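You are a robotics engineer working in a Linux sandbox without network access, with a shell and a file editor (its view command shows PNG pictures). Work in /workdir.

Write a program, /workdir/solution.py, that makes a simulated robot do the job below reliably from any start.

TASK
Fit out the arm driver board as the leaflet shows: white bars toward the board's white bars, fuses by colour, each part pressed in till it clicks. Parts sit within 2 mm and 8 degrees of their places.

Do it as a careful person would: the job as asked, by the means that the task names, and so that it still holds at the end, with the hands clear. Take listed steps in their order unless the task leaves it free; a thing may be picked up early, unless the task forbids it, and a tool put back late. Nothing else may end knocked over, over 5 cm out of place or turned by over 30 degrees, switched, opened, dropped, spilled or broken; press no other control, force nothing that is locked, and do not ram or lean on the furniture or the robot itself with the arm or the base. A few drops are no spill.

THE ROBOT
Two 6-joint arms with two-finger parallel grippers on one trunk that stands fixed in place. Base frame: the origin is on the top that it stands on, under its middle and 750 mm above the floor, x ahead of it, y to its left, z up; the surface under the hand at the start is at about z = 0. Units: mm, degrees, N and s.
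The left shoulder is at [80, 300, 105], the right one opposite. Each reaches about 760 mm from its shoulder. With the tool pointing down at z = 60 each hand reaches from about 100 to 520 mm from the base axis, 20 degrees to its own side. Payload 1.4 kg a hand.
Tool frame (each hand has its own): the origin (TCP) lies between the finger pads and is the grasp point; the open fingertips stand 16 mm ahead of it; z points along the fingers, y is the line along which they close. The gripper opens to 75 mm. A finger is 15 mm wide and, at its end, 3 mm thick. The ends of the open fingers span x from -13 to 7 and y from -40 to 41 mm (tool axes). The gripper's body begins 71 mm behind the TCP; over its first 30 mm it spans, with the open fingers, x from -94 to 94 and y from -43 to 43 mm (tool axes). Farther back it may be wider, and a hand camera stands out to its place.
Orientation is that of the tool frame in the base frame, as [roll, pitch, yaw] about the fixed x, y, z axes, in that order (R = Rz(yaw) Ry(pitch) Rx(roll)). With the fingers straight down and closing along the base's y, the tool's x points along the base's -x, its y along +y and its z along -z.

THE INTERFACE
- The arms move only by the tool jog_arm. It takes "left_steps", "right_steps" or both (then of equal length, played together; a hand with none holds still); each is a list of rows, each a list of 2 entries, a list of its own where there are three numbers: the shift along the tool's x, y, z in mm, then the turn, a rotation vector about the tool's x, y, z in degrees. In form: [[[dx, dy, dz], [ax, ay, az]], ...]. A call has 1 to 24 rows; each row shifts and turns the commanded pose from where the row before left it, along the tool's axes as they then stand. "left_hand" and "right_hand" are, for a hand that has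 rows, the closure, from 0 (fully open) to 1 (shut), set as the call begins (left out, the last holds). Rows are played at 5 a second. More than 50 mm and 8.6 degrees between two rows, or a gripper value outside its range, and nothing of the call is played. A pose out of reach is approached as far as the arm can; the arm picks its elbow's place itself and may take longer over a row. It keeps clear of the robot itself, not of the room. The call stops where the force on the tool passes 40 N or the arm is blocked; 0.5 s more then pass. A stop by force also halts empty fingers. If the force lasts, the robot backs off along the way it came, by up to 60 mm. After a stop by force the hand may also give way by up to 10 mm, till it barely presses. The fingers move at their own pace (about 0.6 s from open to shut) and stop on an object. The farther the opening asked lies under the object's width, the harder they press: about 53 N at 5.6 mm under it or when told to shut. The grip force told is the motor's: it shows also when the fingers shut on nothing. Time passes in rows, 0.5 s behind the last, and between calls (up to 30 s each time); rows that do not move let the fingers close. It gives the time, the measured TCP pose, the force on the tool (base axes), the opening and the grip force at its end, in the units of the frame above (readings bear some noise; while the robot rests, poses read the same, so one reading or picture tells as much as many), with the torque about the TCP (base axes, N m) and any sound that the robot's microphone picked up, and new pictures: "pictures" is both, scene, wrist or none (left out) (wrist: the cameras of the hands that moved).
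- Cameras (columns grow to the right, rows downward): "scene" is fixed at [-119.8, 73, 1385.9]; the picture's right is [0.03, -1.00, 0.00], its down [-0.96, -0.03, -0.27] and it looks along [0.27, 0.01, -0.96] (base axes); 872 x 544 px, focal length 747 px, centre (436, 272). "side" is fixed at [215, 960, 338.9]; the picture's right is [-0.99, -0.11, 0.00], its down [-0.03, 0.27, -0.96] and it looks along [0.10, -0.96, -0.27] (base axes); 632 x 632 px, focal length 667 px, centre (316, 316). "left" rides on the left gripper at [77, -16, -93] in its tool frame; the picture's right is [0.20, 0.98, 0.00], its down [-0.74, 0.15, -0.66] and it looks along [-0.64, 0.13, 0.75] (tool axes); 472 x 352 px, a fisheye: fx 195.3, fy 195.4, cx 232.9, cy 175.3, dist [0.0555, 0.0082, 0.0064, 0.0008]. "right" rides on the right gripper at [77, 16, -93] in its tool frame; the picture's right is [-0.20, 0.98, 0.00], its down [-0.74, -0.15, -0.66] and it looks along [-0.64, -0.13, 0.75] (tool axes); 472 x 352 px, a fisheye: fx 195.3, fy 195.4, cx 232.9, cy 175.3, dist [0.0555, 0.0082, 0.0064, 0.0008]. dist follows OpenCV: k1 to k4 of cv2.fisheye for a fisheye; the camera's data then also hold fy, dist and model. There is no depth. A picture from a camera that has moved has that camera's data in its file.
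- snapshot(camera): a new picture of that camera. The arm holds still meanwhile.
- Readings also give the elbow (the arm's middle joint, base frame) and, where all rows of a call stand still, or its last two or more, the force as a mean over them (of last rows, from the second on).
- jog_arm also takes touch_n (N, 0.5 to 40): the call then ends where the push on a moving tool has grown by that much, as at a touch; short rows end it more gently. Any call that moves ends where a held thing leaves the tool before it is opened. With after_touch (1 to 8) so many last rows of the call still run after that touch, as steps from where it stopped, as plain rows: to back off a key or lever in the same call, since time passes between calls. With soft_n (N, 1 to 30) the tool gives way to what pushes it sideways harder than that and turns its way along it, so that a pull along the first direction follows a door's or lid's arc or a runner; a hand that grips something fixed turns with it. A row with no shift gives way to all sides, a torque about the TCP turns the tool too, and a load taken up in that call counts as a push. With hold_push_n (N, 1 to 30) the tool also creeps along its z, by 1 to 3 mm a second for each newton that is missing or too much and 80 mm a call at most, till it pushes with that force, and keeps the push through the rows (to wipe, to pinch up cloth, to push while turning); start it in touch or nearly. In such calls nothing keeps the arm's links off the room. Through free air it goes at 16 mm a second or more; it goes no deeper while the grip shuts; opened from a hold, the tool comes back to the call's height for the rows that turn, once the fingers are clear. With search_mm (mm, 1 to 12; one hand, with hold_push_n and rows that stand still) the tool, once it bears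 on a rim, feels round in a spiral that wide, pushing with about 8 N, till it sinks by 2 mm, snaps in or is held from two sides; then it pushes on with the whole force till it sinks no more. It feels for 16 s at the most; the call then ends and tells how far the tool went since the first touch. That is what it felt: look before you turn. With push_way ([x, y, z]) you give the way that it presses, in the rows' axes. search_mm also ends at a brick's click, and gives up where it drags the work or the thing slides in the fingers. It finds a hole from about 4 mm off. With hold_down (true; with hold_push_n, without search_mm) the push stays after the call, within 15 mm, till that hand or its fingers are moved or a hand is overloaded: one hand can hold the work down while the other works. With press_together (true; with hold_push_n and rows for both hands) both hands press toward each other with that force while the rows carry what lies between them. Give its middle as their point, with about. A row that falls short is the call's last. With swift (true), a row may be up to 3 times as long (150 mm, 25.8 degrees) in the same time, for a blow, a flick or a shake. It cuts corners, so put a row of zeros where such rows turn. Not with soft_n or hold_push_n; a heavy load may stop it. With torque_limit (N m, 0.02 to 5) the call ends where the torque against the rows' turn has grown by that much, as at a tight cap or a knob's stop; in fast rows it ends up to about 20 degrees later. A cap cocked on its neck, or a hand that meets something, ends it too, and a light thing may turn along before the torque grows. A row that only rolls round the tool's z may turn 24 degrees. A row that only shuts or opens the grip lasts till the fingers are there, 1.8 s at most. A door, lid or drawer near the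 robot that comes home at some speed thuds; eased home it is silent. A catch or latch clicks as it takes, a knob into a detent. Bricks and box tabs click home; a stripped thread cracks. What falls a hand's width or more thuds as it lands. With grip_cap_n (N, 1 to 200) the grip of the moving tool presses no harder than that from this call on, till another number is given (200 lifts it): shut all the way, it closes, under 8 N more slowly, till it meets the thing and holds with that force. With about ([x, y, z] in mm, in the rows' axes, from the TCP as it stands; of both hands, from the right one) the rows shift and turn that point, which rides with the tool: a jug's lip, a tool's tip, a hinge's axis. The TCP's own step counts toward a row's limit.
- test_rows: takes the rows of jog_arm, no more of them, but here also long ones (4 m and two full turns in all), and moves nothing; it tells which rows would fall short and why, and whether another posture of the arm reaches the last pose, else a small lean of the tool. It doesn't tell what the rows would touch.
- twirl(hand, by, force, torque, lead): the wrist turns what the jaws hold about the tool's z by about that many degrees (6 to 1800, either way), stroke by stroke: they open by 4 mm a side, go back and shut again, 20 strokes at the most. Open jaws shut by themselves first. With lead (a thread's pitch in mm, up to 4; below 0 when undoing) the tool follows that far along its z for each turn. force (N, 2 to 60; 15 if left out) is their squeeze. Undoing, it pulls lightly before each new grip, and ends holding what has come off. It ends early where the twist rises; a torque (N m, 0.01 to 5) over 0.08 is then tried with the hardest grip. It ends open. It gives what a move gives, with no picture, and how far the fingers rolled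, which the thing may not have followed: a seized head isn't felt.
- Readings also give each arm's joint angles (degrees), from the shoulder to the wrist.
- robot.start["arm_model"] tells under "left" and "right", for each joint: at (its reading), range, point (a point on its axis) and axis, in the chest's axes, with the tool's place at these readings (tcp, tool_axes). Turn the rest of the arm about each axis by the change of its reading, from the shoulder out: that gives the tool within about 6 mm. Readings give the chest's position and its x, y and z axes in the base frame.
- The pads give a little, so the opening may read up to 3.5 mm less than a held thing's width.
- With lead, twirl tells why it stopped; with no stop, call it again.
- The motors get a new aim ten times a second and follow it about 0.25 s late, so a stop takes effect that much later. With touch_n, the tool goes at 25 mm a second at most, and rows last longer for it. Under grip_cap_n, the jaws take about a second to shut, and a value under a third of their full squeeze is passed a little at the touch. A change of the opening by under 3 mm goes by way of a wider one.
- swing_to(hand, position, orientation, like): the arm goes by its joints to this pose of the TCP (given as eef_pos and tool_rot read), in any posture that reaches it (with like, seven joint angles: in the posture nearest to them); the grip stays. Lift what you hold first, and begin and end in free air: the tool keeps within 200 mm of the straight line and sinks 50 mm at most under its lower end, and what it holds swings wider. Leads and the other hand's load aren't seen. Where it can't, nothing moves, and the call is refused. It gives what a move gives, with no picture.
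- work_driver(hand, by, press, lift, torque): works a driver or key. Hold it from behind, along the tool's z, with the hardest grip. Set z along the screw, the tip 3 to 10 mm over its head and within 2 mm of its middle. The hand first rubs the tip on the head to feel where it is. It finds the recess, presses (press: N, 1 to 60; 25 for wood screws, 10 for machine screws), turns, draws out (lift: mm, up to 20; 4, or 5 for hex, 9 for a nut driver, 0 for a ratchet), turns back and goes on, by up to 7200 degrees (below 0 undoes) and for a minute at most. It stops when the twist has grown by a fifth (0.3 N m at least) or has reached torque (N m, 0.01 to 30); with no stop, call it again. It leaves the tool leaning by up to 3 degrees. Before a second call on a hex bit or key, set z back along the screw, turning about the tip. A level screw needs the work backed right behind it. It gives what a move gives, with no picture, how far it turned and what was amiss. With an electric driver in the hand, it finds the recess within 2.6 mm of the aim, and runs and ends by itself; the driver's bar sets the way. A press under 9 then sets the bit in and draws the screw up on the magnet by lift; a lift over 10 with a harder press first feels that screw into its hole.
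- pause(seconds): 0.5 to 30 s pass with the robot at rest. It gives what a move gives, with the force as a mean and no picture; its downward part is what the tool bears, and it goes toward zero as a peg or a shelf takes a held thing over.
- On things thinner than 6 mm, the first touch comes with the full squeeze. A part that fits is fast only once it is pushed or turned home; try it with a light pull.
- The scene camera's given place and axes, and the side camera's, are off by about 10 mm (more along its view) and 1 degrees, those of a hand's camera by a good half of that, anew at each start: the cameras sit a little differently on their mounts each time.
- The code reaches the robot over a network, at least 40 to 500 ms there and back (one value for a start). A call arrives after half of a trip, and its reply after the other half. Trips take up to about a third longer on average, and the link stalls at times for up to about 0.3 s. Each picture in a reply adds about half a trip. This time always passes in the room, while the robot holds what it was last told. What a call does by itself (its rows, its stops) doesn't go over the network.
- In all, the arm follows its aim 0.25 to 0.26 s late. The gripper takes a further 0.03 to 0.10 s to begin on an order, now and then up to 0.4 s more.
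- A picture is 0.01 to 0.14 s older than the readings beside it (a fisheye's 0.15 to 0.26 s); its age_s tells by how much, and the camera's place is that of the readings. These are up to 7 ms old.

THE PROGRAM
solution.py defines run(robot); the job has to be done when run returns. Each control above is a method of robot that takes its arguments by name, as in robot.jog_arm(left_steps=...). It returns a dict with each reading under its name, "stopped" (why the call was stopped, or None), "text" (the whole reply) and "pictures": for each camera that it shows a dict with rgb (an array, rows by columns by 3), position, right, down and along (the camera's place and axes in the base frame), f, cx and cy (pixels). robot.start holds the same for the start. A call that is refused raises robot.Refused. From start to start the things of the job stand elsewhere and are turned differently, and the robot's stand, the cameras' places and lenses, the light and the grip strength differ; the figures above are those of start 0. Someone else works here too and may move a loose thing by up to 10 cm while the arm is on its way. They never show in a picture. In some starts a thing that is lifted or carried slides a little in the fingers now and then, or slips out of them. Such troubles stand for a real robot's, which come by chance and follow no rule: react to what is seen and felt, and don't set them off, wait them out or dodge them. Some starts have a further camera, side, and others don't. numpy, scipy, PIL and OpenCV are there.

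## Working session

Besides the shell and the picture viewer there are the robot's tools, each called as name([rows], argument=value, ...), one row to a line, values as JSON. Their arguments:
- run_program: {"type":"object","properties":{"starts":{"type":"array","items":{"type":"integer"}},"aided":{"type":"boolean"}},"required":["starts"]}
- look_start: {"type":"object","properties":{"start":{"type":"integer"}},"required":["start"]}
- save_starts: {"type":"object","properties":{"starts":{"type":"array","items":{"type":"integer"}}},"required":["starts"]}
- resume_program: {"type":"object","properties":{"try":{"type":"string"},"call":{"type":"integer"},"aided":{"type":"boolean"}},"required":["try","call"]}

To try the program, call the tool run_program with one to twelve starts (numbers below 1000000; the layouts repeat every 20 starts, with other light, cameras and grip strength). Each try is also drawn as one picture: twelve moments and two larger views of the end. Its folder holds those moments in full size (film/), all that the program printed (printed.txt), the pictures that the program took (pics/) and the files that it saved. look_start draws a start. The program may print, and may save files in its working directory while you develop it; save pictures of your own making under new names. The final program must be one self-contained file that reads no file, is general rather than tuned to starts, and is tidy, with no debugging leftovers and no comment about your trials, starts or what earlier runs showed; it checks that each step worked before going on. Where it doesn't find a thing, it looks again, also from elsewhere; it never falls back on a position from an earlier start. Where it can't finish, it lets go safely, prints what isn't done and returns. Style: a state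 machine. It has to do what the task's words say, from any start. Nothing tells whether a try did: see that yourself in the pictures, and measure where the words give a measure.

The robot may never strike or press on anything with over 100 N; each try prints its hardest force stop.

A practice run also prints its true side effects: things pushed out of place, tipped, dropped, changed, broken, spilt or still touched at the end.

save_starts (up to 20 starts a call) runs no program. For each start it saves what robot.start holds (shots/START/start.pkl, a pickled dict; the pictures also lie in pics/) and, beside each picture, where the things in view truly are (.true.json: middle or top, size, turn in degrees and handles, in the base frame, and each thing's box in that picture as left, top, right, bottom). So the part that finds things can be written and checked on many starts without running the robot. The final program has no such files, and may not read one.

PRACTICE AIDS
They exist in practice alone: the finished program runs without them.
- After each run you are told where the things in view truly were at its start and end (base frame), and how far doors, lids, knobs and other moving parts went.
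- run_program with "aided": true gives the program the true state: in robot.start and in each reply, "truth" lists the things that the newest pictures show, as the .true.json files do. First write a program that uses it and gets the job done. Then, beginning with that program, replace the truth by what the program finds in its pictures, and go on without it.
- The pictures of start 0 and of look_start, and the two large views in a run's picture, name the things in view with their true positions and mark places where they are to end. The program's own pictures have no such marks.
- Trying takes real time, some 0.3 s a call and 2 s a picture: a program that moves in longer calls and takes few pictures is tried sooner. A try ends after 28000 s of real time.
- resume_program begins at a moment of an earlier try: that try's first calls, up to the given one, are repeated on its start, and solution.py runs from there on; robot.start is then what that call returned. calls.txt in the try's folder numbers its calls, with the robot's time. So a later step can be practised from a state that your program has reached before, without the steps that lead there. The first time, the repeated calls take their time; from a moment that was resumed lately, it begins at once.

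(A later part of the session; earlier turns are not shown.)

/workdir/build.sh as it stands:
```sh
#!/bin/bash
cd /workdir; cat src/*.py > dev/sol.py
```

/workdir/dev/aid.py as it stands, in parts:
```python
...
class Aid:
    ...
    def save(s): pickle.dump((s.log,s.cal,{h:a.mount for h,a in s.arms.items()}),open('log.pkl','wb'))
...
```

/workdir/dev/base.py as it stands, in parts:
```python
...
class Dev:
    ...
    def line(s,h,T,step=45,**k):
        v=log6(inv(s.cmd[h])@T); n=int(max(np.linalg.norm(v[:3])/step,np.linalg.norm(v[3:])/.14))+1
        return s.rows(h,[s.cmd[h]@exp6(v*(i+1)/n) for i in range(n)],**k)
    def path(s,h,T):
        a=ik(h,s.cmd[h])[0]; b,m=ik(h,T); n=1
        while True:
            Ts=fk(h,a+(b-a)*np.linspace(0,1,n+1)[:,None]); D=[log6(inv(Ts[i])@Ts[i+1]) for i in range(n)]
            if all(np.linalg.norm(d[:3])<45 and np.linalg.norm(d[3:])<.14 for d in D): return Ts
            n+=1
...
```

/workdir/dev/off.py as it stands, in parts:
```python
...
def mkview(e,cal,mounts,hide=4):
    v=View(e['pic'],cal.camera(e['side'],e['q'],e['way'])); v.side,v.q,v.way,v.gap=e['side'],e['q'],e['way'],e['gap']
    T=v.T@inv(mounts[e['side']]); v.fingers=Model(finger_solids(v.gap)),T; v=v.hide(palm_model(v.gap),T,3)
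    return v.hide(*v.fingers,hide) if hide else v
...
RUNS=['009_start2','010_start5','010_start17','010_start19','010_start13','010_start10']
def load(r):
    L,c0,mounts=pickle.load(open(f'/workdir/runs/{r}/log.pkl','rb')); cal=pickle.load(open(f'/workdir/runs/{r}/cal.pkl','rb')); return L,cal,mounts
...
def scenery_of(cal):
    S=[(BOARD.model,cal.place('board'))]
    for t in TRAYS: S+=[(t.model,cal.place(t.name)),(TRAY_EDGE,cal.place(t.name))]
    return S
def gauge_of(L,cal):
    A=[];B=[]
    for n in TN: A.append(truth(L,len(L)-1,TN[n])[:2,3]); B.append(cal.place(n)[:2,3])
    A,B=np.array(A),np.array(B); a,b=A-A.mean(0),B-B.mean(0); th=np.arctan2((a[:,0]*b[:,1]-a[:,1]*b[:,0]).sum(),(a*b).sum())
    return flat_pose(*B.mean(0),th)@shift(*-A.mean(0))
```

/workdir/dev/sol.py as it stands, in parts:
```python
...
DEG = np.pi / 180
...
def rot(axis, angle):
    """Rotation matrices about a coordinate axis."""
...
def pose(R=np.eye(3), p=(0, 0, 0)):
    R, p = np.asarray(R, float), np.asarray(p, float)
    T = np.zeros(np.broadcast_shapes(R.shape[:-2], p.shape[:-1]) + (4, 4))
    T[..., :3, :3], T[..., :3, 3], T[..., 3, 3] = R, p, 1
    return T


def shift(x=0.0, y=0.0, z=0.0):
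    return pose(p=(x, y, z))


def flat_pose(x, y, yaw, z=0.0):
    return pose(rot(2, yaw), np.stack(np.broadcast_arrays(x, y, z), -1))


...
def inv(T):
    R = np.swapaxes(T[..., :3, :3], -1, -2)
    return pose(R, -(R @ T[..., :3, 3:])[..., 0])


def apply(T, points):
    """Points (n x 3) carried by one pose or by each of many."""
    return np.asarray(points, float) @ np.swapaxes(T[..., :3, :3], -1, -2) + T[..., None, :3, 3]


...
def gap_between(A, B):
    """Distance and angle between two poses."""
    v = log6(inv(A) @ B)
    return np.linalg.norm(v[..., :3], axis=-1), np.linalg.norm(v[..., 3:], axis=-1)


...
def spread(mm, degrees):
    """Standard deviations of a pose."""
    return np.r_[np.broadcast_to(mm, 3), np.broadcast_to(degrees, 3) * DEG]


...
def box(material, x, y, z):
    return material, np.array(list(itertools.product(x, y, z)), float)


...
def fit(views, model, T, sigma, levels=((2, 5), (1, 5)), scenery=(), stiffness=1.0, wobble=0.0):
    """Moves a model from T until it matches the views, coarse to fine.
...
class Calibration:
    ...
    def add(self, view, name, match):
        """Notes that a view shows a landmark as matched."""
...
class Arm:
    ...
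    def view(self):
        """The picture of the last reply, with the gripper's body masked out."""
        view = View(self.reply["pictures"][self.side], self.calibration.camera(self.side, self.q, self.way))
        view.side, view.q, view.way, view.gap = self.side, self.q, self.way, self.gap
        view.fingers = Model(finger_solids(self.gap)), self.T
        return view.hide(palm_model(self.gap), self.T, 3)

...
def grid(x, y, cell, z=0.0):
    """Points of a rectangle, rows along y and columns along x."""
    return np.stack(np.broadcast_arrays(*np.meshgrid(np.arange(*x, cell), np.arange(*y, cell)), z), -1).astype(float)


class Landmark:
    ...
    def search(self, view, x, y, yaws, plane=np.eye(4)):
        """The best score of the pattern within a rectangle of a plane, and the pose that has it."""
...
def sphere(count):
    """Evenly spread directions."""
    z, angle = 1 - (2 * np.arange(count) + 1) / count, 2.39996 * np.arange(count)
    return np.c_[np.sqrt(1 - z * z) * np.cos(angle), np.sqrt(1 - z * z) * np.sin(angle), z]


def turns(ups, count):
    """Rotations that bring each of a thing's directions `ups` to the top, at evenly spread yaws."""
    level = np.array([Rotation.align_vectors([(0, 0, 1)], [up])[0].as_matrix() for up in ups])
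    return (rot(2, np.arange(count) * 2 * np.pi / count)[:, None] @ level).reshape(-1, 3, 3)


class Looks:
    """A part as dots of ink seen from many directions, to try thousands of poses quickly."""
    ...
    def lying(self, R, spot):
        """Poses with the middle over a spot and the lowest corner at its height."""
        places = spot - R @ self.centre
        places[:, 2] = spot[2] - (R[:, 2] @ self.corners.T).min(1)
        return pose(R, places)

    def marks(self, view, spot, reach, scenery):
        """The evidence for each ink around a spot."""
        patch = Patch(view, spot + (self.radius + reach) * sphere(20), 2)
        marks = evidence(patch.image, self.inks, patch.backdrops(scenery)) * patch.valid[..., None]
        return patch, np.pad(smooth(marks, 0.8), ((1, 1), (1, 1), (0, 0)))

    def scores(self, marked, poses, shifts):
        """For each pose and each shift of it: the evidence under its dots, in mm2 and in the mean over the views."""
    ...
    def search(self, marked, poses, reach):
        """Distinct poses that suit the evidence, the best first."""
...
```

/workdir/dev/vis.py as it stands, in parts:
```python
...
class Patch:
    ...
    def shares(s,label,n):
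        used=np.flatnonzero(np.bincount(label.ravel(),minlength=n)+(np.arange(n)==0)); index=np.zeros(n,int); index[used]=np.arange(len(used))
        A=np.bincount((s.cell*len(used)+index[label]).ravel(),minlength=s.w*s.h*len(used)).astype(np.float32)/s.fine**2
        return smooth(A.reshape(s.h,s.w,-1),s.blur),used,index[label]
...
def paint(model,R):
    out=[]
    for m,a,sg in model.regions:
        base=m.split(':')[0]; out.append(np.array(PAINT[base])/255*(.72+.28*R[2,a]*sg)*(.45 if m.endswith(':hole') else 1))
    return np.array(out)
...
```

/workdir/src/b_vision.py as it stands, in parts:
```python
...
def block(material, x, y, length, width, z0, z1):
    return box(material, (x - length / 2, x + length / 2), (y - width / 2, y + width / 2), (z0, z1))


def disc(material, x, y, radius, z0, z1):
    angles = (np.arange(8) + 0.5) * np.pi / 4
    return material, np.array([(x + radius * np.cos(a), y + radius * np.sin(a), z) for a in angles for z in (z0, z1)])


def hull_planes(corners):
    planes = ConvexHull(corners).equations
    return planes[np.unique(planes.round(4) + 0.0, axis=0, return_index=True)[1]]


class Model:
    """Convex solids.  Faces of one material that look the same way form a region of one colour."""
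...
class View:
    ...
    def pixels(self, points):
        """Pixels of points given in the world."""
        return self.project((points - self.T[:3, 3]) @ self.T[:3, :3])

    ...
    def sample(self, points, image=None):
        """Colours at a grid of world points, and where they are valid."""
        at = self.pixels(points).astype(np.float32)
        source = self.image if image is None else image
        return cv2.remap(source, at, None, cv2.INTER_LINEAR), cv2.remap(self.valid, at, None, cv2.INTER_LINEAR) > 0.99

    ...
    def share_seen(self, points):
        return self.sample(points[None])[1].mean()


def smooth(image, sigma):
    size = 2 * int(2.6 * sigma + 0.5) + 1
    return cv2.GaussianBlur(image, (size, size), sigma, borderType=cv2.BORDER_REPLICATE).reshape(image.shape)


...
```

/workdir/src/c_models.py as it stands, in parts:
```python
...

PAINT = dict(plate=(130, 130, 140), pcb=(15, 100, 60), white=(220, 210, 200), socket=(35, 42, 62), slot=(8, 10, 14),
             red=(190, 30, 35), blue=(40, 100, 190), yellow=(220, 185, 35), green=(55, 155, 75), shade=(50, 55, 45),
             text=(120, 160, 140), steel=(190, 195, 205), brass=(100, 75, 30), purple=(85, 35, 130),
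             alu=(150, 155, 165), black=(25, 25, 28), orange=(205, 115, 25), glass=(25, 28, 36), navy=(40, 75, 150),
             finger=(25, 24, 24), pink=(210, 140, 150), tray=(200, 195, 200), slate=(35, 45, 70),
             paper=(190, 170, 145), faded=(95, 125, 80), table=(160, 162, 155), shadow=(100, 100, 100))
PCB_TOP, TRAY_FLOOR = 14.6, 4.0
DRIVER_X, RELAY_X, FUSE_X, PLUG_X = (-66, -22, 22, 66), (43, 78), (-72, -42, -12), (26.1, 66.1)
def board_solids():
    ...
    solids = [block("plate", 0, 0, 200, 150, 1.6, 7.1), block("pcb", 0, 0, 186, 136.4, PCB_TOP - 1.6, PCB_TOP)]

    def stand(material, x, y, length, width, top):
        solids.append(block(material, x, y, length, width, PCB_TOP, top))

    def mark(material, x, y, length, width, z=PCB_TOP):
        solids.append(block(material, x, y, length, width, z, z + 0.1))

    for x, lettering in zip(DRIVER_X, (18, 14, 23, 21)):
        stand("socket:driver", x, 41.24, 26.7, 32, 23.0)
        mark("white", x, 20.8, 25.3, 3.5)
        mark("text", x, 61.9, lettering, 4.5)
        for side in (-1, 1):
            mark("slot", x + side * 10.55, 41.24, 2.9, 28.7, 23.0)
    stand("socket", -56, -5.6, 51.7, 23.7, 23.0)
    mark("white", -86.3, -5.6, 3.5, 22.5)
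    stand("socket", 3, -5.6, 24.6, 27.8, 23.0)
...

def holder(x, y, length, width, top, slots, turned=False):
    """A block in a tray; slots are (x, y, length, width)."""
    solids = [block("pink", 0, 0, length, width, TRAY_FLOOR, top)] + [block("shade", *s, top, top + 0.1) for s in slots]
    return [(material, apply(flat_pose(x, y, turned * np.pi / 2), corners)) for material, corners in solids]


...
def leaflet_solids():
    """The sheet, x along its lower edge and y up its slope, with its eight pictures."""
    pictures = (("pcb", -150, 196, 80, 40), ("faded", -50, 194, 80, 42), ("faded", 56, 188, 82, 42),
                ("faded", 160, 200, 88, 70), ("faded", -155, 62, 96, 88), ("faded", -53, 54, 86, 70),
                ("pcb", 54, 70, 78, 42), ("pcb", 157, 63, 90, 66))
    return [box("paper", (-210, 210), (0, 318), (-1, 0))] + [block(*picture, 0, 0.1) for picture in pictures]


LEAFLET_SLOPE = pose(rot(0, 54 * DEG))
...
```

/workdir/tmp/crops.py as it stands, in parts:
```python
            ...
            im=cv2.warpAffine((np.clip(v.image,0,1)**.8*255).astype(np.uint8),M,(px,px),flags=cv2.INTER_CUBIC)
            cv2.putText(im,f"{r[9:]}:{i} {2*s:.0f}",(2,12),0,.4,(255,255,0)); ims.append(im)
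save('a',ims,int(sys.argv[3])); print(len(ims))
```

```bash
cd /workdir; export OMP_NUM_THREADS=1 OPENBLAS_NUM_THREADS=1; python - <<'EOF'
s=open('src/c_models.py').read()
a=s.index('PAINT = dict('); b=s.index('PCB_TOP, TRAY')
s=s[:a]+'''PAINT = dict(plate=(130, 130, 140), pcb=(15, 100, 60), white=(220, 210, 200), socket=(35, 42, 62), slot=(8, 10, 14),
             red=(175, 28, 28), blue=(30, 90, 175), yellow=(205, 170, 25), green=(48, 142, 62), shade=(50, 55, 45),
             text=(120, 160, 140), steel=(175, 180, 195), brass=(90, 70, 32), purple=(78, 33, 112),
             alu=(130, 128, 148), black=(20, 18, 24), orange=(220, 122, 35), glass=(12, 14, 20), navy=(31, 68, 130),
             finger=(25, 24, 24), pink=(210, 140, 150), tray=(200, 195, 200), slate=(30, 40, 59),
             paper=(190, 170, 145), faded=(95, 125, 80), table=(160, 162, 155), shadow=(100, 100, 100))
'''+s[b:]
a=s.index('def holder(')
s=s[:a]+'''def mark(material, x, y, z):
    return box(material, x, y, (z, z + 0.1))


def pin_rows(apart, length, turned=False):
    """A module's two headers.  As in all parts, z = 0 is at the tips of the pins."""
    solids = [block(material, 0, side * apart / 2, *size) for side in (-1, 1)
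              for material, size in (("black", (length, 3.6, 7, 11.9)), ("brass:rough", (length - 2.9, 1.2, 0, 7)))]
    return [(material, apply(flat_pose(0, 0, turned * np.pi / 2), corners)) for material, corners in solids]


def driver_solids():
    return pin_rows(21.2, 29, True) + [
        block("purple", 0, 0, 25.9, 33, 11.9, 13.5), block("alu:rough", 0, 3.8, 16.8, 16, 13.5, 28),
        mark("white", (-12.3, 12.3), (-16.2, -10.8), 13.5), disc("steel", -5.9, -7.7, 1.9, 13.5, 15)]


def processor_solids():
    return pin_rows(18.2, 49.5) + [
        block("slate", 0, 0, 55, 23.5, 11.9, 13.5), block("steel", 8.1, 0, 23.7, 15.9, 13.5, 16.2),
        block("steel:plug", -23, 0, 8.4, 8.4, 13.5, 16.1), mark("white", (-15.7, -10.3), (-11.15, 11.15), 13.5)]


def display_solids():
    return pin_rows(22.4, 21.2) + [
        block("navy", 0, 0, 33.8, 32.8, 11.9, 13.5), block("glass", 0, 3.3, 32, 22.1, 13.5, 15.5),
        mark("white", (-15.3, 15.3), (-15.8, -10.3), 13.5)]


def relay_solids():
    return [block("orange", 0, 0, 22.5, 15.5, 9, 33.6), mark("white", (-10.9, -5.5), (-7.3, 7.3), 33.6),
            block("brass", -6.7, 0, 1.2, 6.3, 0, 9), block("brass", 5.4, 0, 7, 1.2, 0, 9)]


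def plug_solids():
    solids = [block("green", 0, 0, 21.5, 13.5, 8.4, 23), block("green:tongue", 0, 0, 17.6, 6.9, 0, 8.4),
              mark("white", (-10.2, 10.2), (-6.4, -2), 23)]
    for x in (-7.5, -2.5, 2.5, 7.5):
        solids += [disc("steel", x, 2.8, 1.8, 23, 23.2), block("black", x, -6.75, 3.2, 0.2, 11, 15.6)]
    return solids


def fuse_solids(colour):
    return [block(colour, 0, 0, 18.4, 4, 6.6, 16.8), block(colour + ":cap", 0, 0, 19.2, 5.1, 16.8, 18.8),
            *(block("steel", x, 0, 5.6, 0.9, 0, 6.6) for x in (-4.6, 4.6))]


'''+s[a:]
s=s.replace('''    def mark(material, x, y, length, width, z=PCB_TOP):
        solids.append(block(material, x, y, length, width, z, z + 0.1))
''','''    def paint(material, x, y, length, width, z=PCB_TOP):
        solids.append(block(material, x, y, length, width, z, z + 0.1))
''')
a=s.index('    for x, lettering in'); b=s.index('def mark(material, x, y, z)')
s=s[:a]+s[a:b].replace(' mark(',' paint(')+s[b:]
open('src/c_models.py','w').write(s)
EOF
./build.sh; cat > tmp/g5.py <<'EOF'
import sys; sys.path.insert(0,'/workdir/dev')
from off import *
SOL={'driver':driver_solids(),'processor':processor_solids(),'display':display_solids(),'relay':relay_solids(),'terminal':plug_solids(),**{c+' fuse':fuse_solids(c) for c in('red','blue','yellow')}}
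GR=pickle.load(open('tmp/groups.pkl','rb')); DATA={r:load(r) for r in RUNS}
def rests(lk):
    ups=[]
    for f in hull_planes(lk.corners):
        foot=lk.centre-f[:3]*(f[:3]@lk.centre+f[3])
        if (hull_planes(lk.corners)@np.r_[foot-f[:3]*.5,1]).max()<-.2: ups.append(-f[:3])
    return np.array(ups)
def explained(m):
    valid=m.patch.valid[...,None]; hp=lambda x:(x-smooth(x*valid,2)/(smooth(valid,2)+1e-4))*valid
    fitted=m.patch.image-m.rest; d,s=hp(fitted.astype(np.float32)),hp(m.patch.image)
    edges=smooth(np.abs(np.gradient(m.shares[...,m.own],axis=(0,1))).sum((0,3)),1); w=np.minimum(edges/.3,1)*m.valid**2
    f=lambda x:np.log1p((x**2).sum(-1)/.04**2)
    sc=np.linalg.norm(m.patch.view.T[:3,3]-m.T[:3,3])/195
    return (w*(f(s)-f(s-d))).sum()*sc
if __name__=='__main__':
  res=[]
  for k in SOL:
    if sys.argv[1:] and not any(a in k for a in sys.argv[1:]): continue
    so=SOL[k]; lk=Looks(so,sorted({m.split(':')[0] for m,c in so})); M=Model(so); ups=rests(lk); R=np.vstack([turns(ups,24),turns(sphere(50),16)]); print(k,len(ups),np.arccos(ups[:,2])/DEG)
    for g in GR:
        if g['kind']!=k: continue
        L,cal,mounts=DATA[g['run']]; Gg=gauge_of(L,cal); S=scenery_of(cal); t=g['t']; c=g['c']; V=[mkview(L[i],cal,mounts) for i in g['idx'][:2]]
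        spot=apply(Gg,[[c[0]+3,c[1]-2,4*(t['foot_top_z'][0]>2)]])[0]; t0=time.time()
        mk=[lk.marks(v,spot+(0,0,12),14,S) for v in V]; C=lk.search(mk,lk.lying(R,spot),12)
        F=[fit(V,M,T,spread(3,10),((2,3),(1,6)),S[1:],2,.6) for T in C[:6]]; rows=[]
        for f in F:
            T=inv(Gg)@f.T; a=gap_between(g['T'],f.T)[1]
            if 'fuse' in k: a=min(a,gap_between(g['T']@flat_pose(0,0,np.pi),f.T)[1])
            rows.append((a/DEG,np.linalg.norm(apply(T,[lk.centre])[0]-c),f.agreement,lk.scores(mk,f.T[None],np.zeros((1,3)))[0,0],np.mean([explained(m) for m in f.matches])))
        rows=np.array(rows); ok=(rows[:,0]<15)&(rows[:,1]<8); b=lambda r:'%.2f %3.0f %3.0f'%tuple(r[:,2:].max(0)) if len(r) else '-'
        print('  ',g['run'][9:],g['idx'][0],t['tilt'],'n',len(C),'first',ok.argmax() if ok.any() else None,'true',b(rows[ok]),'| false',b(rows[~ok]),'%.1fs'%(time.time()-t0),flush=True)
EOF
(python tmp/g5.py driver relay processor > tmp/o0 & python tmp/g5.py display terminal fuse > tmp/o1; wait); cat tmp/o0 tmp/o1
```

```text
driver 15 [ 90.    83.6   80.27 107.42  73.83 130.31   0.   180.   107.96  73.83  90.   107.42  80.27  83.6   90.  ]
   2 23 106 n 4 first 0 true 0.46 181 561 | false 0.34 140 263 0.6s
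   2 37 6 n 1 first 0 true 0.78 238 909 | false - 0.3s
   2 39 0 n 2 first 0 true 0.76 344 959 | false 0.51 262 282 0.4s
   2 94 0 n 2 first 0 true 0.79 243 641 | false 0.29 165   4 0.4s
   5 23 0 n 2 first 0 true 0.72 198 766 | false 0.37 146 204 0.4s
   5 25 0 n 2 first 0 true 0.84 220 807 | false 0.48 179 292 0.4s
   5 27 180 n 3 first 0 true 0.75 284 384 | false 0.76 246 384 0.5s
   5 33 0 n 2 first 0 true 0.81 298 696 | false 0.51 233 249 0.4s
   17 23 5 n 2 first 0 true 0.65 129 599 | false 0.33  99 132 0.4s
   17 25 0 n 1 first 0 true 0.69 266 537 | false - 0.3s
   17 27 106 n 2 first 1 true 0.62 126 373 | false 0.63 164 420 0.4s
   17 56 0 n 1 first 0 true 0.78 213 859 | false - 0.3s
   19 25 0 n 2 first 0 true 0.65 292 637 | false 0.33 244 211 0.4s
   19 27 0 n 4 first 0 true 0.63 195 529 | false 0.26 199  44 0.6s
   19 29 5 n 1 first 0 true 0.80 245 844 | false - 0.4s
   19 54 0 n 1 first 0 true 0.80 102 873 | false - 0.4s
   13 23 0 n 1 first 0 true 0.67 181 642 | false - 0.3s
   13 25 0 n 3 first None true - | false 0.29 -22  21 0.4s
   13 29 0 n 5 first 0 true 0.70 139 462 | false 0.47 162 142 0.5s
   13 66 0 n 4 first 0 true 0.51 195 412 | false 0.32 156 340 0.6s
   10 23 0 n 5 first 4 true 0.66  31 121 | false 0.28  57   3 0.5s
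   10 25 0 n 1 first 0 true 0.82 314 1026 | false - 0.3s
   10 27 0 n 10 first None true - | false 0.20 117  10 0.7s
   10 33 5 n 1 first None true - | false 0.74 132 694 0.3s
processor 5 [179.76  80.23   0.   180.    80.23]
   2 30 0 n 1 first 0 true 0.83 212 1801 | false - 0.3s
   5 31 0 n 1 first 0 true 0.86 280 1960 | false - 0.3s
   17 29 3 n 1 first 0 true 0.85 287 2970 | false - 0.4s
   19 23 0 n 1 first 0 true 0.63 346 1822 | false - 0.3s
   13 27 6 n 1 first 0 true 0.61 267 1675 | false - 0.3s
   10 31 0 n 4 first None true - | false 0.54  69 269 0.4s
relay 7 [ 90.    90.     0.   180.    90.   179.66  90.  ]
   2 71 0 n 6 first 0 true 0.77 325 736 | false 0.33 262  61 0.5s
   2 96 0 n 15 first 0 true 0.78 371 893 | false 0.29 333 138 0.6s
   5 52 0 n 19 first 0 true 0.65 346 700 | false 0.23 328 151 0.5s
   5 54 0 n 14 first 0 true 0.69 319 536 | false 0.39 314 216 0.6s
   17 44 0 n 18 first 2 true 0.55 254 192 | false 0.36 247 -20 0.5s
   17 50 90 n 14 first 0 true 0.31 294  28 | false 0.36 320 419 0.6s
   19 42 0 n 12 first 0 true 0.71 386 682 | false 0.23 351 381 0.5s
   19 50 0 n 17 first 0 true 0.79 357 637 | false 0.25 289 117 0.6s
   13 42 0 n 12 first None true - | false 0.33 204 -43 0.6s
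   13 44 0 n 19 first 0 true 0.87 345 786 | false 0.44 320 325 0.5s
   13 54 35 n 17 first None true - | false 0.70 312 389 0.5s
   13 56 35 n 15 first 1 true 0.25 293   6 | false 0.29 319  65 0.5s
   10 46 0 n 18 first 0 true 0.83 386 838 | false 0.55 380 293 0.4s
   10 56 0 n 13 first 0 true 0.87 401 842 | false 0.37 341 211 0.4s
display 8 [114.23  56.93  68.87   0.   180.    68.87  56.93 114.23]
   2 41 4 n 1 first 0 true 0.75 258 1000 | false - 0.3s
   5 29 0 n 2 first None true - | false 0.40   4 -168 0.4s
   17 31 0 n 1 first None true - | false 0.02 -194 -215 0.3s
   19 31 0 n 2 first 0 true 0.77 268 1155 | false 0.59 223 447 0.4s
   13 31 0 n 2 first 0 true 0.80 248 1199 | false 0.20 181 -26 0.3s
   10 29 0 n 3 first None true - | false 0.27 138 -35 0.6s
terminal 15 [ 90.    76.93 179.15  90.    90.77  87.8   68.55 179.24   0.   180.    68.55  90.   179.15  76.93  90.  ]
   2 64 0 n 4 first 0 true 0.76 224 1031 | false 0.29 191  47 0.5s
   2 92 0 n 9 first 0 true 0.65 154 1018 | false 0.26 138 100 0.6s
   5 48 0 n 11 first 5 true 0.48 129 402 | false 0.34 143 172 0.5s
   5 56 0 n 19 first 4 true 0.70 137 569 | false 0.47 148 170 0.6s
   17 52 0 n 2 first 0 true 0.82 123 1102 | false 0.17  99  53 0.3s
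   17 54 0 n 7 first None true - | false 0.36  81 289 0.5s
   19 48 0 n 6 first 1 true 0.73 182 935 | false 0.37 149 184 0.5s
   19 56 0 n 7 first 2 true 0.70  96 1078 | false 0.43 127 325 0.5s
   13 62 0 n 10 first None true - | false 0.44 167 254 0.5s
   13 64 0 n 4 first 0 true 0.81 131 1212 | false 0.31  92 365 0.4s
   10 50 0 n 7 first None true - | false 0.44 111 329 0.5s
   10 54 0 n 7 first None true - | false 0.33  44 268 0.4s
red fuse 10 [ 90.    87.75  74.74  86.91   0.   180.    86.91  74.74  87.75  90.  ]
   2 78 87 n 8 first 0 true 0.57  56 524 | false 0.55  55 340 0.5s
   5 46 87 n 8 first 0 true 0.69 131 479 | false 0.51 110 268 0.5s
   17 46 87 n 6 first 0 true 0.71 118 495 | false 0.49 107  89 0.5s
   19 46 87 n 7 first 0 true 0.77  81 506 | false 0.53  65 263 0.4s
   13 50 87 n 6 first None true - | false 0.81 128 378 0.4s
   13 52 87 n 5 first 0 true 0.79 100 292 | false - 0.4s
   10 48 87 n 9 first None true - | false 0.88 140 570 0.4s
blue fuse 10 [ 90.    87.75  74.74  86.91   0.   180.    86.91  74.74  87.75  90.  ]
   2 57 116 n 18 first 0 true 0.55 118 364 | false 0.58 118 233 0.4s
   5 44 87 n 10 first 0 true 0.51 124 330 | false 0.48 141 193 0.5s
   17 42 87 n 10 first 0 true 0.78 122 468 | false 0.34 111 156 0.5s
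   19 44 122 n 10 first None true - | false 0.59 185 216 0.5s
   13 46 87 n 9 first None true - | false 0.60 175 243 0.5s
   13 48 87 n 11 first 0 true 0.58  87 179 | false 0.50  90  93 0.4s
   10 44 87 n 13 first None true - | false 0.63 152 345 0.4s
yellow fuse 10 [ 90.    87.75  74.74  86.91   0.   180.    86.91  74.74  87.75  90.  ]
   2 85 87 n 11 first 0 true 0.57 155 537 | false 0.48 161 304 0.5s
   5 50 87 n 2 first 0 true 0.54  86 530 | false - 0.3s
   17 48 87 n 7 first 0 true 0.68 145 406 | false 0.58 110 239 0.5s
   19 52 87 n 7 first 0 true 0.69 183 473 | false 0.56 148 266 0.4s
   13 58 87 n 9 first 0 true 0.73 171 486 | false 0.64 185 271 0.4s
   13 60 87 n 10 first 0 true 0.63  85 636 | false 0.54  81 242 0.4s
   10 52 87 n 16 first None true - | false 0.65  68  95 0.3s
```

```bash
cd /workdir; export OMP_NUM_THREADS=1 OPENBLAS_NUM_THREADS=1; cat > tmp/crops2.py <<'EOF'
import sys; sys.path.insert(0,'/workdir/dev')
from off import *
ims=[]; px=180; D={}
for a in sys.argv[1:]:
    r,i0=a.split(':'); r=[x for x in RUNS if x.endswith('start'+r)][0]
    if r not in D: D[r]=load(r)
    L,cal,mounts=D[r]; Gg=gauge_of(L,cal)
    for i in(int(i0),int(i0)+1):
            e=L[i]; v=mkview(e,cal,mounts); c=apply(Gg,[e['thing']['centre']])[0]; rad=max(e['thing']['size'])*.62+18
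            at=v.pixels(c); s=rad*195/np.linalg.norm(v.T[:3,3]-c)*1.1
            M=np.array([[px/2/s,0,px/2-at[0]*px/2/s],[0,px/2/s,px/2-at[1]*px/2/s]])
            im=cv2.warpAffine((np.clip(v.image,0,1)**.8*255).astype(np.uint8),M,(px,px),flags=cv2.INTER_CUBIC)
            cv2.putText(im,f"{r[9:]}:{i} {2*s:.0f}",(2,12),0,.4,(255,255,0)); ims.append(im)
save('a',ims,8)
EOF
python tmp/crops2.py 13:25 10:27 10:33 10:31 17:44 17:50 13:54 13:56 5:29 17:31 10:29 17:54 13:62 10:50 10:54 19:44 10:44 10:52 10:48 5:48
```

```text
(no output)
```

View /workdir/tmp/a.png

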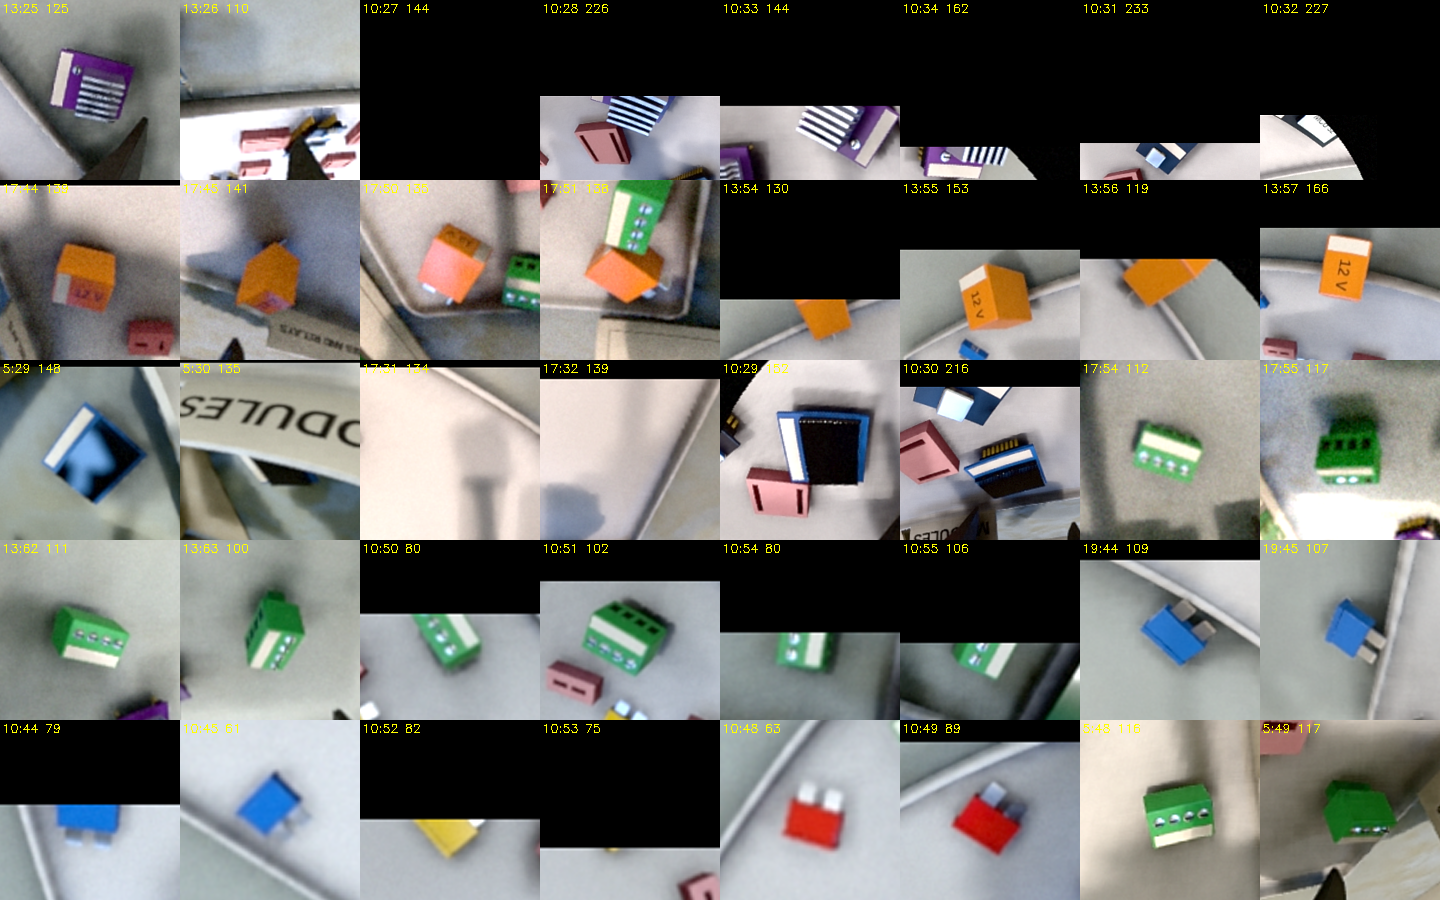

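```bash
cd /workdir; export OMP_NUM_THREADS=1 OPENBLAS_NUM_THREADS=1
cat > tmp/l.py <<'EOF'
import sys; sys.path.insert(0,'/workdir/dev')
from off import *
ims=[]
for r in RUNS:
    L,cal,mounts=load(r); Gg=gauge_of(L,cal); t=[t for e in L for t in e['truth'] if 'leaflet' in t['name']][0]; print(r,t)
    T=Gg@flat_pose(*t['centre'][:2],t['yaw']*DEG)@shift(0,-96,0)@LEAFLET_SLOPE
    V=[mkview(e,cal,mounts) for e in L if e['tag'] in('survey','board','tray')]; sh=[v.share_seen(apply(T,grid((-200,201),(10,310),40).reshape(-1,3))) for v in V]; print(np.array(sh))
    v=V[int(np.argmax(sh))]; im,ok=v.sample(apply(T,grid((-240,240),(-20,340),1.))); im=(np.clip(im,0,1)**.8*255*ok[...,None]).astype(np.uint8).copy()
    for m,c in leaflet_solids(): cv2.rectangle(im,(int(c[0,0]+240),int(c[0,1]+20)),(int(c[-1,0]+240),int(c[-1,1]+20)),(255,255,0))
    ims.append(im[::-1])
save('a',ims,3)
EOF
python tmp/l.py
```

```text
009_start2 {'name': 'driver board leaflet', 'centre': [621.0, -54.0, 133.0], 'size': [420.0, 193.0, 265.0], 'yaw': -89.0, 'tilt': 0, 'foot_top_z': [0.0, 265.0]}
[0.25 0.   0.15 0.18 0.11 0.15 0.68 0.   0.76 0.08 0.   0.56 0.32 0.07 0.62 0.16 0.   0.18 0.22 0.42 0.38 0.25 0.   0.65 0.57 0.6 ]
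010_start5 {'name': 'driver board leaflet', 'centre': [565.0, 50.0, 133.0], 'size': [420.0, 193.0, 265.0], 'yaw': -90.0, 'tilt': 0, 'foot_top_z': [0.0, 265.0]}
[0.38 0.11 0.   0.48 0.   0.36 0.34 0.   0.48 0.14 0.   0.39 0.25 0.38 0.   0.28 0.24 0.6  0.14 0.66 0.4  0.06 0.23 0.42 0.36 0.41]
010_start17 {'name': 'driver board leaflet', 'centre': [621.0, -113.0, 133.0], 'size': [420.0, 193.0, 265.0], 'yaw': -91.0, 'tilt': 0, 'foot_top_z': [0.0, 265.0]}
[0.26 0.   0.1  0.5  0.81 0.   0.08 0.   0.62 0.14 0.   0.62 0.25 0.6  0.45 0.   0.47 0.   0.44 0.58 0.14 0.   0.   0.   0.42 0.43]
010_start19 {'name': 'driver board leaflet', 'centre': [626.0, -87.0, 133.0], 'size': [420.0, 193.0, 265.0], 'yaw': -90.0, 'tilt': 0, 'foot_top_z': [0.0, 265.0]}
[0.32 0.   0.   0.26 0.   0.26 0.57 0.   0.73 0.   0.53 0.07 0.31 0.17 0.45 0.25 0.   0.   0.16 0.49 0.23 0.   0.   0.01 0.26 0.26]
010_start13 {'name': 'driver board leaflet', 'centre': [615.0, -100.0, 133.0], 'size': [420.0, 193.0, 265.0], 'yaw': -90.0, 'tilt': 0, 'foot_top_z': [0.0, 265.0]}
[0.22 0.   0.   0.22 0.   0.18 0.09 0.   0.42 0.08 0.   0.38 0.19 0.52 0.2  0.25 0.07 0.65 0.51 0.43 0.2  0.16 0.2  0.39 0.62 0.47]
010_start10 {'name': 'driver board leaflet', 'centre': [615.0, -200.0, 133.0], 'size': [420.0, 193.0, 265.0], 'yaw': -90.0, 'tilt': 0, 'foot_top_z': [0.0, 265.0]}
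[0.11 0.   0.06 0.08 0.14 0.08 0.   0.01 0.57 0.26 0.01 0.49 0.3  0.12 0.   0.17 0.12 0.48 0.44 0.2  0.41 0.11 0.19 0.42 0.61 0.26]
```

View /workdir/tmp/a.png

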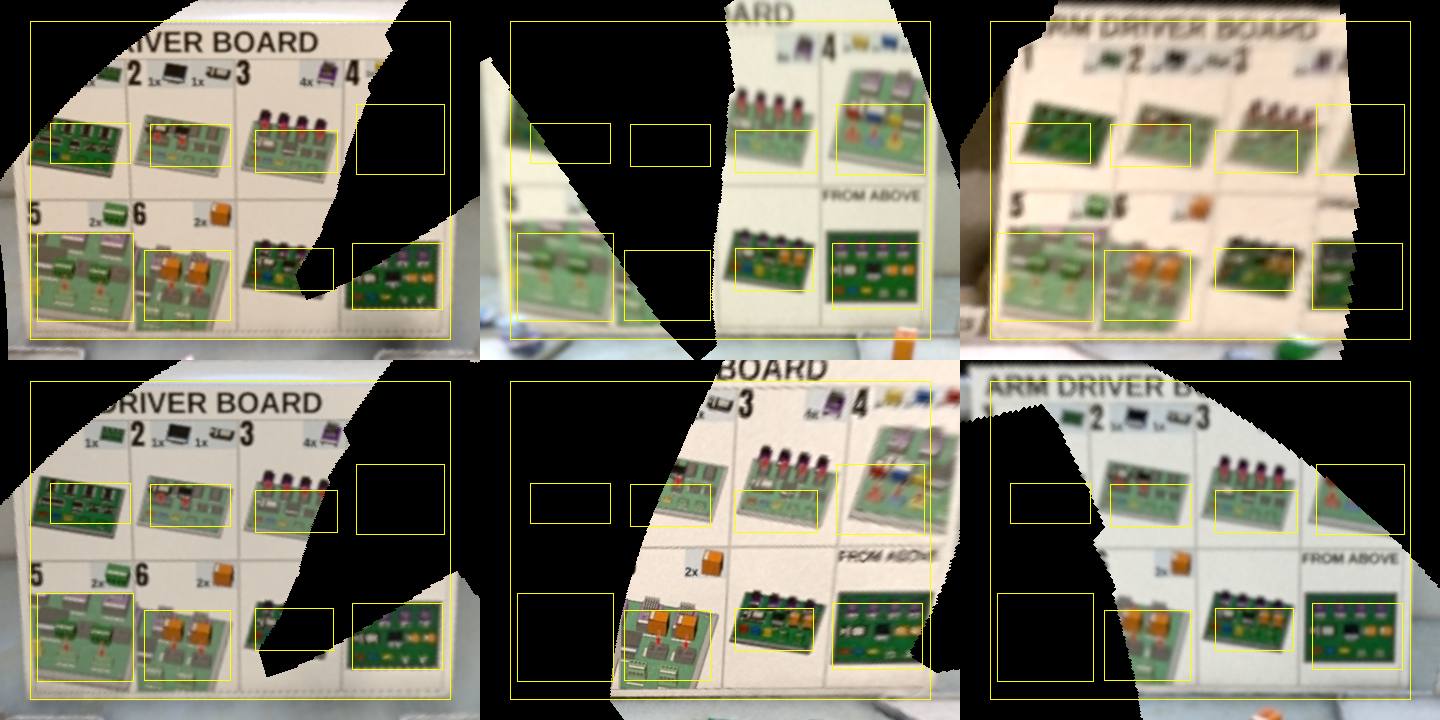

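```bash
cd /workdir; export OMP_NUM_THREADS=1 OPENBLAS_NUM_THREADS=1; cat > tmp/l.py <<'EOF'
import sys; sys.path.insert(0,'/workdir/dev')
from off import *
A=[]
for r in RUNS:
    L,cal,mounts=load(r); Gg=gauge_of(L,cal); ts=[t for e in L for t in e['truth'] if 'leaflet' in t['name']]; t=ts[0]; print(r,{(*t['centre'],t['yaw']) for t in ts})
    if r in('010_start13','010_start10'): continue
    T=Gg@flat_pose(*t['centre'][:2],t['yaw']*DEG)
    for e in L:
        if e['tag'] in('survey','board','tray'):
            v=mkview(e,cal,mounts)
            if v.share_seen(apply(T@shift(0,-96,0)@LEAFLET_SLOPE,grid((-200,201),(10,310),40).reshape(-1,3)))>.25: A.append((v,T))
def stack(d,s,cell=4.):
    I,W=zip(*[v.sample(apply(T@shift(0,d,0)@pose(rot(0,s*DEG)),grid((-240,240),(-20,340),cell))) for v,T in A]); I,W=np.array(I),np.array(W)[...,None]
    m=(I*W).sum(0)/(W.sum(0)+1e-6); g=np.log(I[...,1:2]+.05)-np.log(I[...,:1]+.05); gm=(g*W).sum(0)/(W.sum(0)+1e-6)
    c=np.s_[:,int(50/cell):int(280/cell),int(40/cell):int(440/cell)]
    return m,(((g-gm)**2*W)[c]).sum()/W[c].sum()
best=min((stack(d,s)[1],d,s) for d in range(-110,-60,4) for s in range(50,68,2)); print(best)
im=(np.clip(stack(best[1],best[2],.5)[0],0,1)**.8*255).astype(np.uint8)[::-1].copy()
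for x in range(-200,201,50): cv2.putText(im,str(x),(2*(x+240),12),0,.4,(0,0,255)); cv2.line(im,(2*(x+240),0),(2*(x+240),720),(0,0,255))
for y in range(0,340,50): cv2.putText(im,str(y),(0,720-2*(y+20)),0,.4,(0,0,255)); cv2.line(im,(0,720-2*(y+20)),(960,720-2*(y+20)),(0,0,255))
save('a',im)
EOF
python tmp/l.py; grep -h leaflet shots/*/pics/*scene.true.json | head -0; python - <<'EOF'
import json,glob
o=set()
for f in glob.glob('/workdir/shots/*/**/*.true.json',recursive=True):
    d=json.load(open(f)); d=d if isinstance(d,list) else d.get('things',d)
    for t in d:
        if 'leaflet' in t['name']: o.add((t['centre'][0],t['centre'][1],t['yaw']))
print(sorted(o))
EOF
```

```text
009_start2 {(621.0, -54.0, 133.0, -89.0)}
010_start5 {(565.0, 50.0, 133.0, -90.0)}
010_start17 {(621.0, -113.0, 133.0, -91.0)}
010_start19 {(626.0, -87.0, 133.0, -90.0)}
010_start13 {(615.0, -100.0, 133.0, -90.0)}
010_start10 {(624.0, -202.0, 133.0, -91.0), (615.0, -200.0, 133.0, -90.0), (623.0, -202.0, 133.0, -91.0)}
(np.float64(0.009448764475797128), -98, 60)
[(567.0, -236.0, -90.0)]
```

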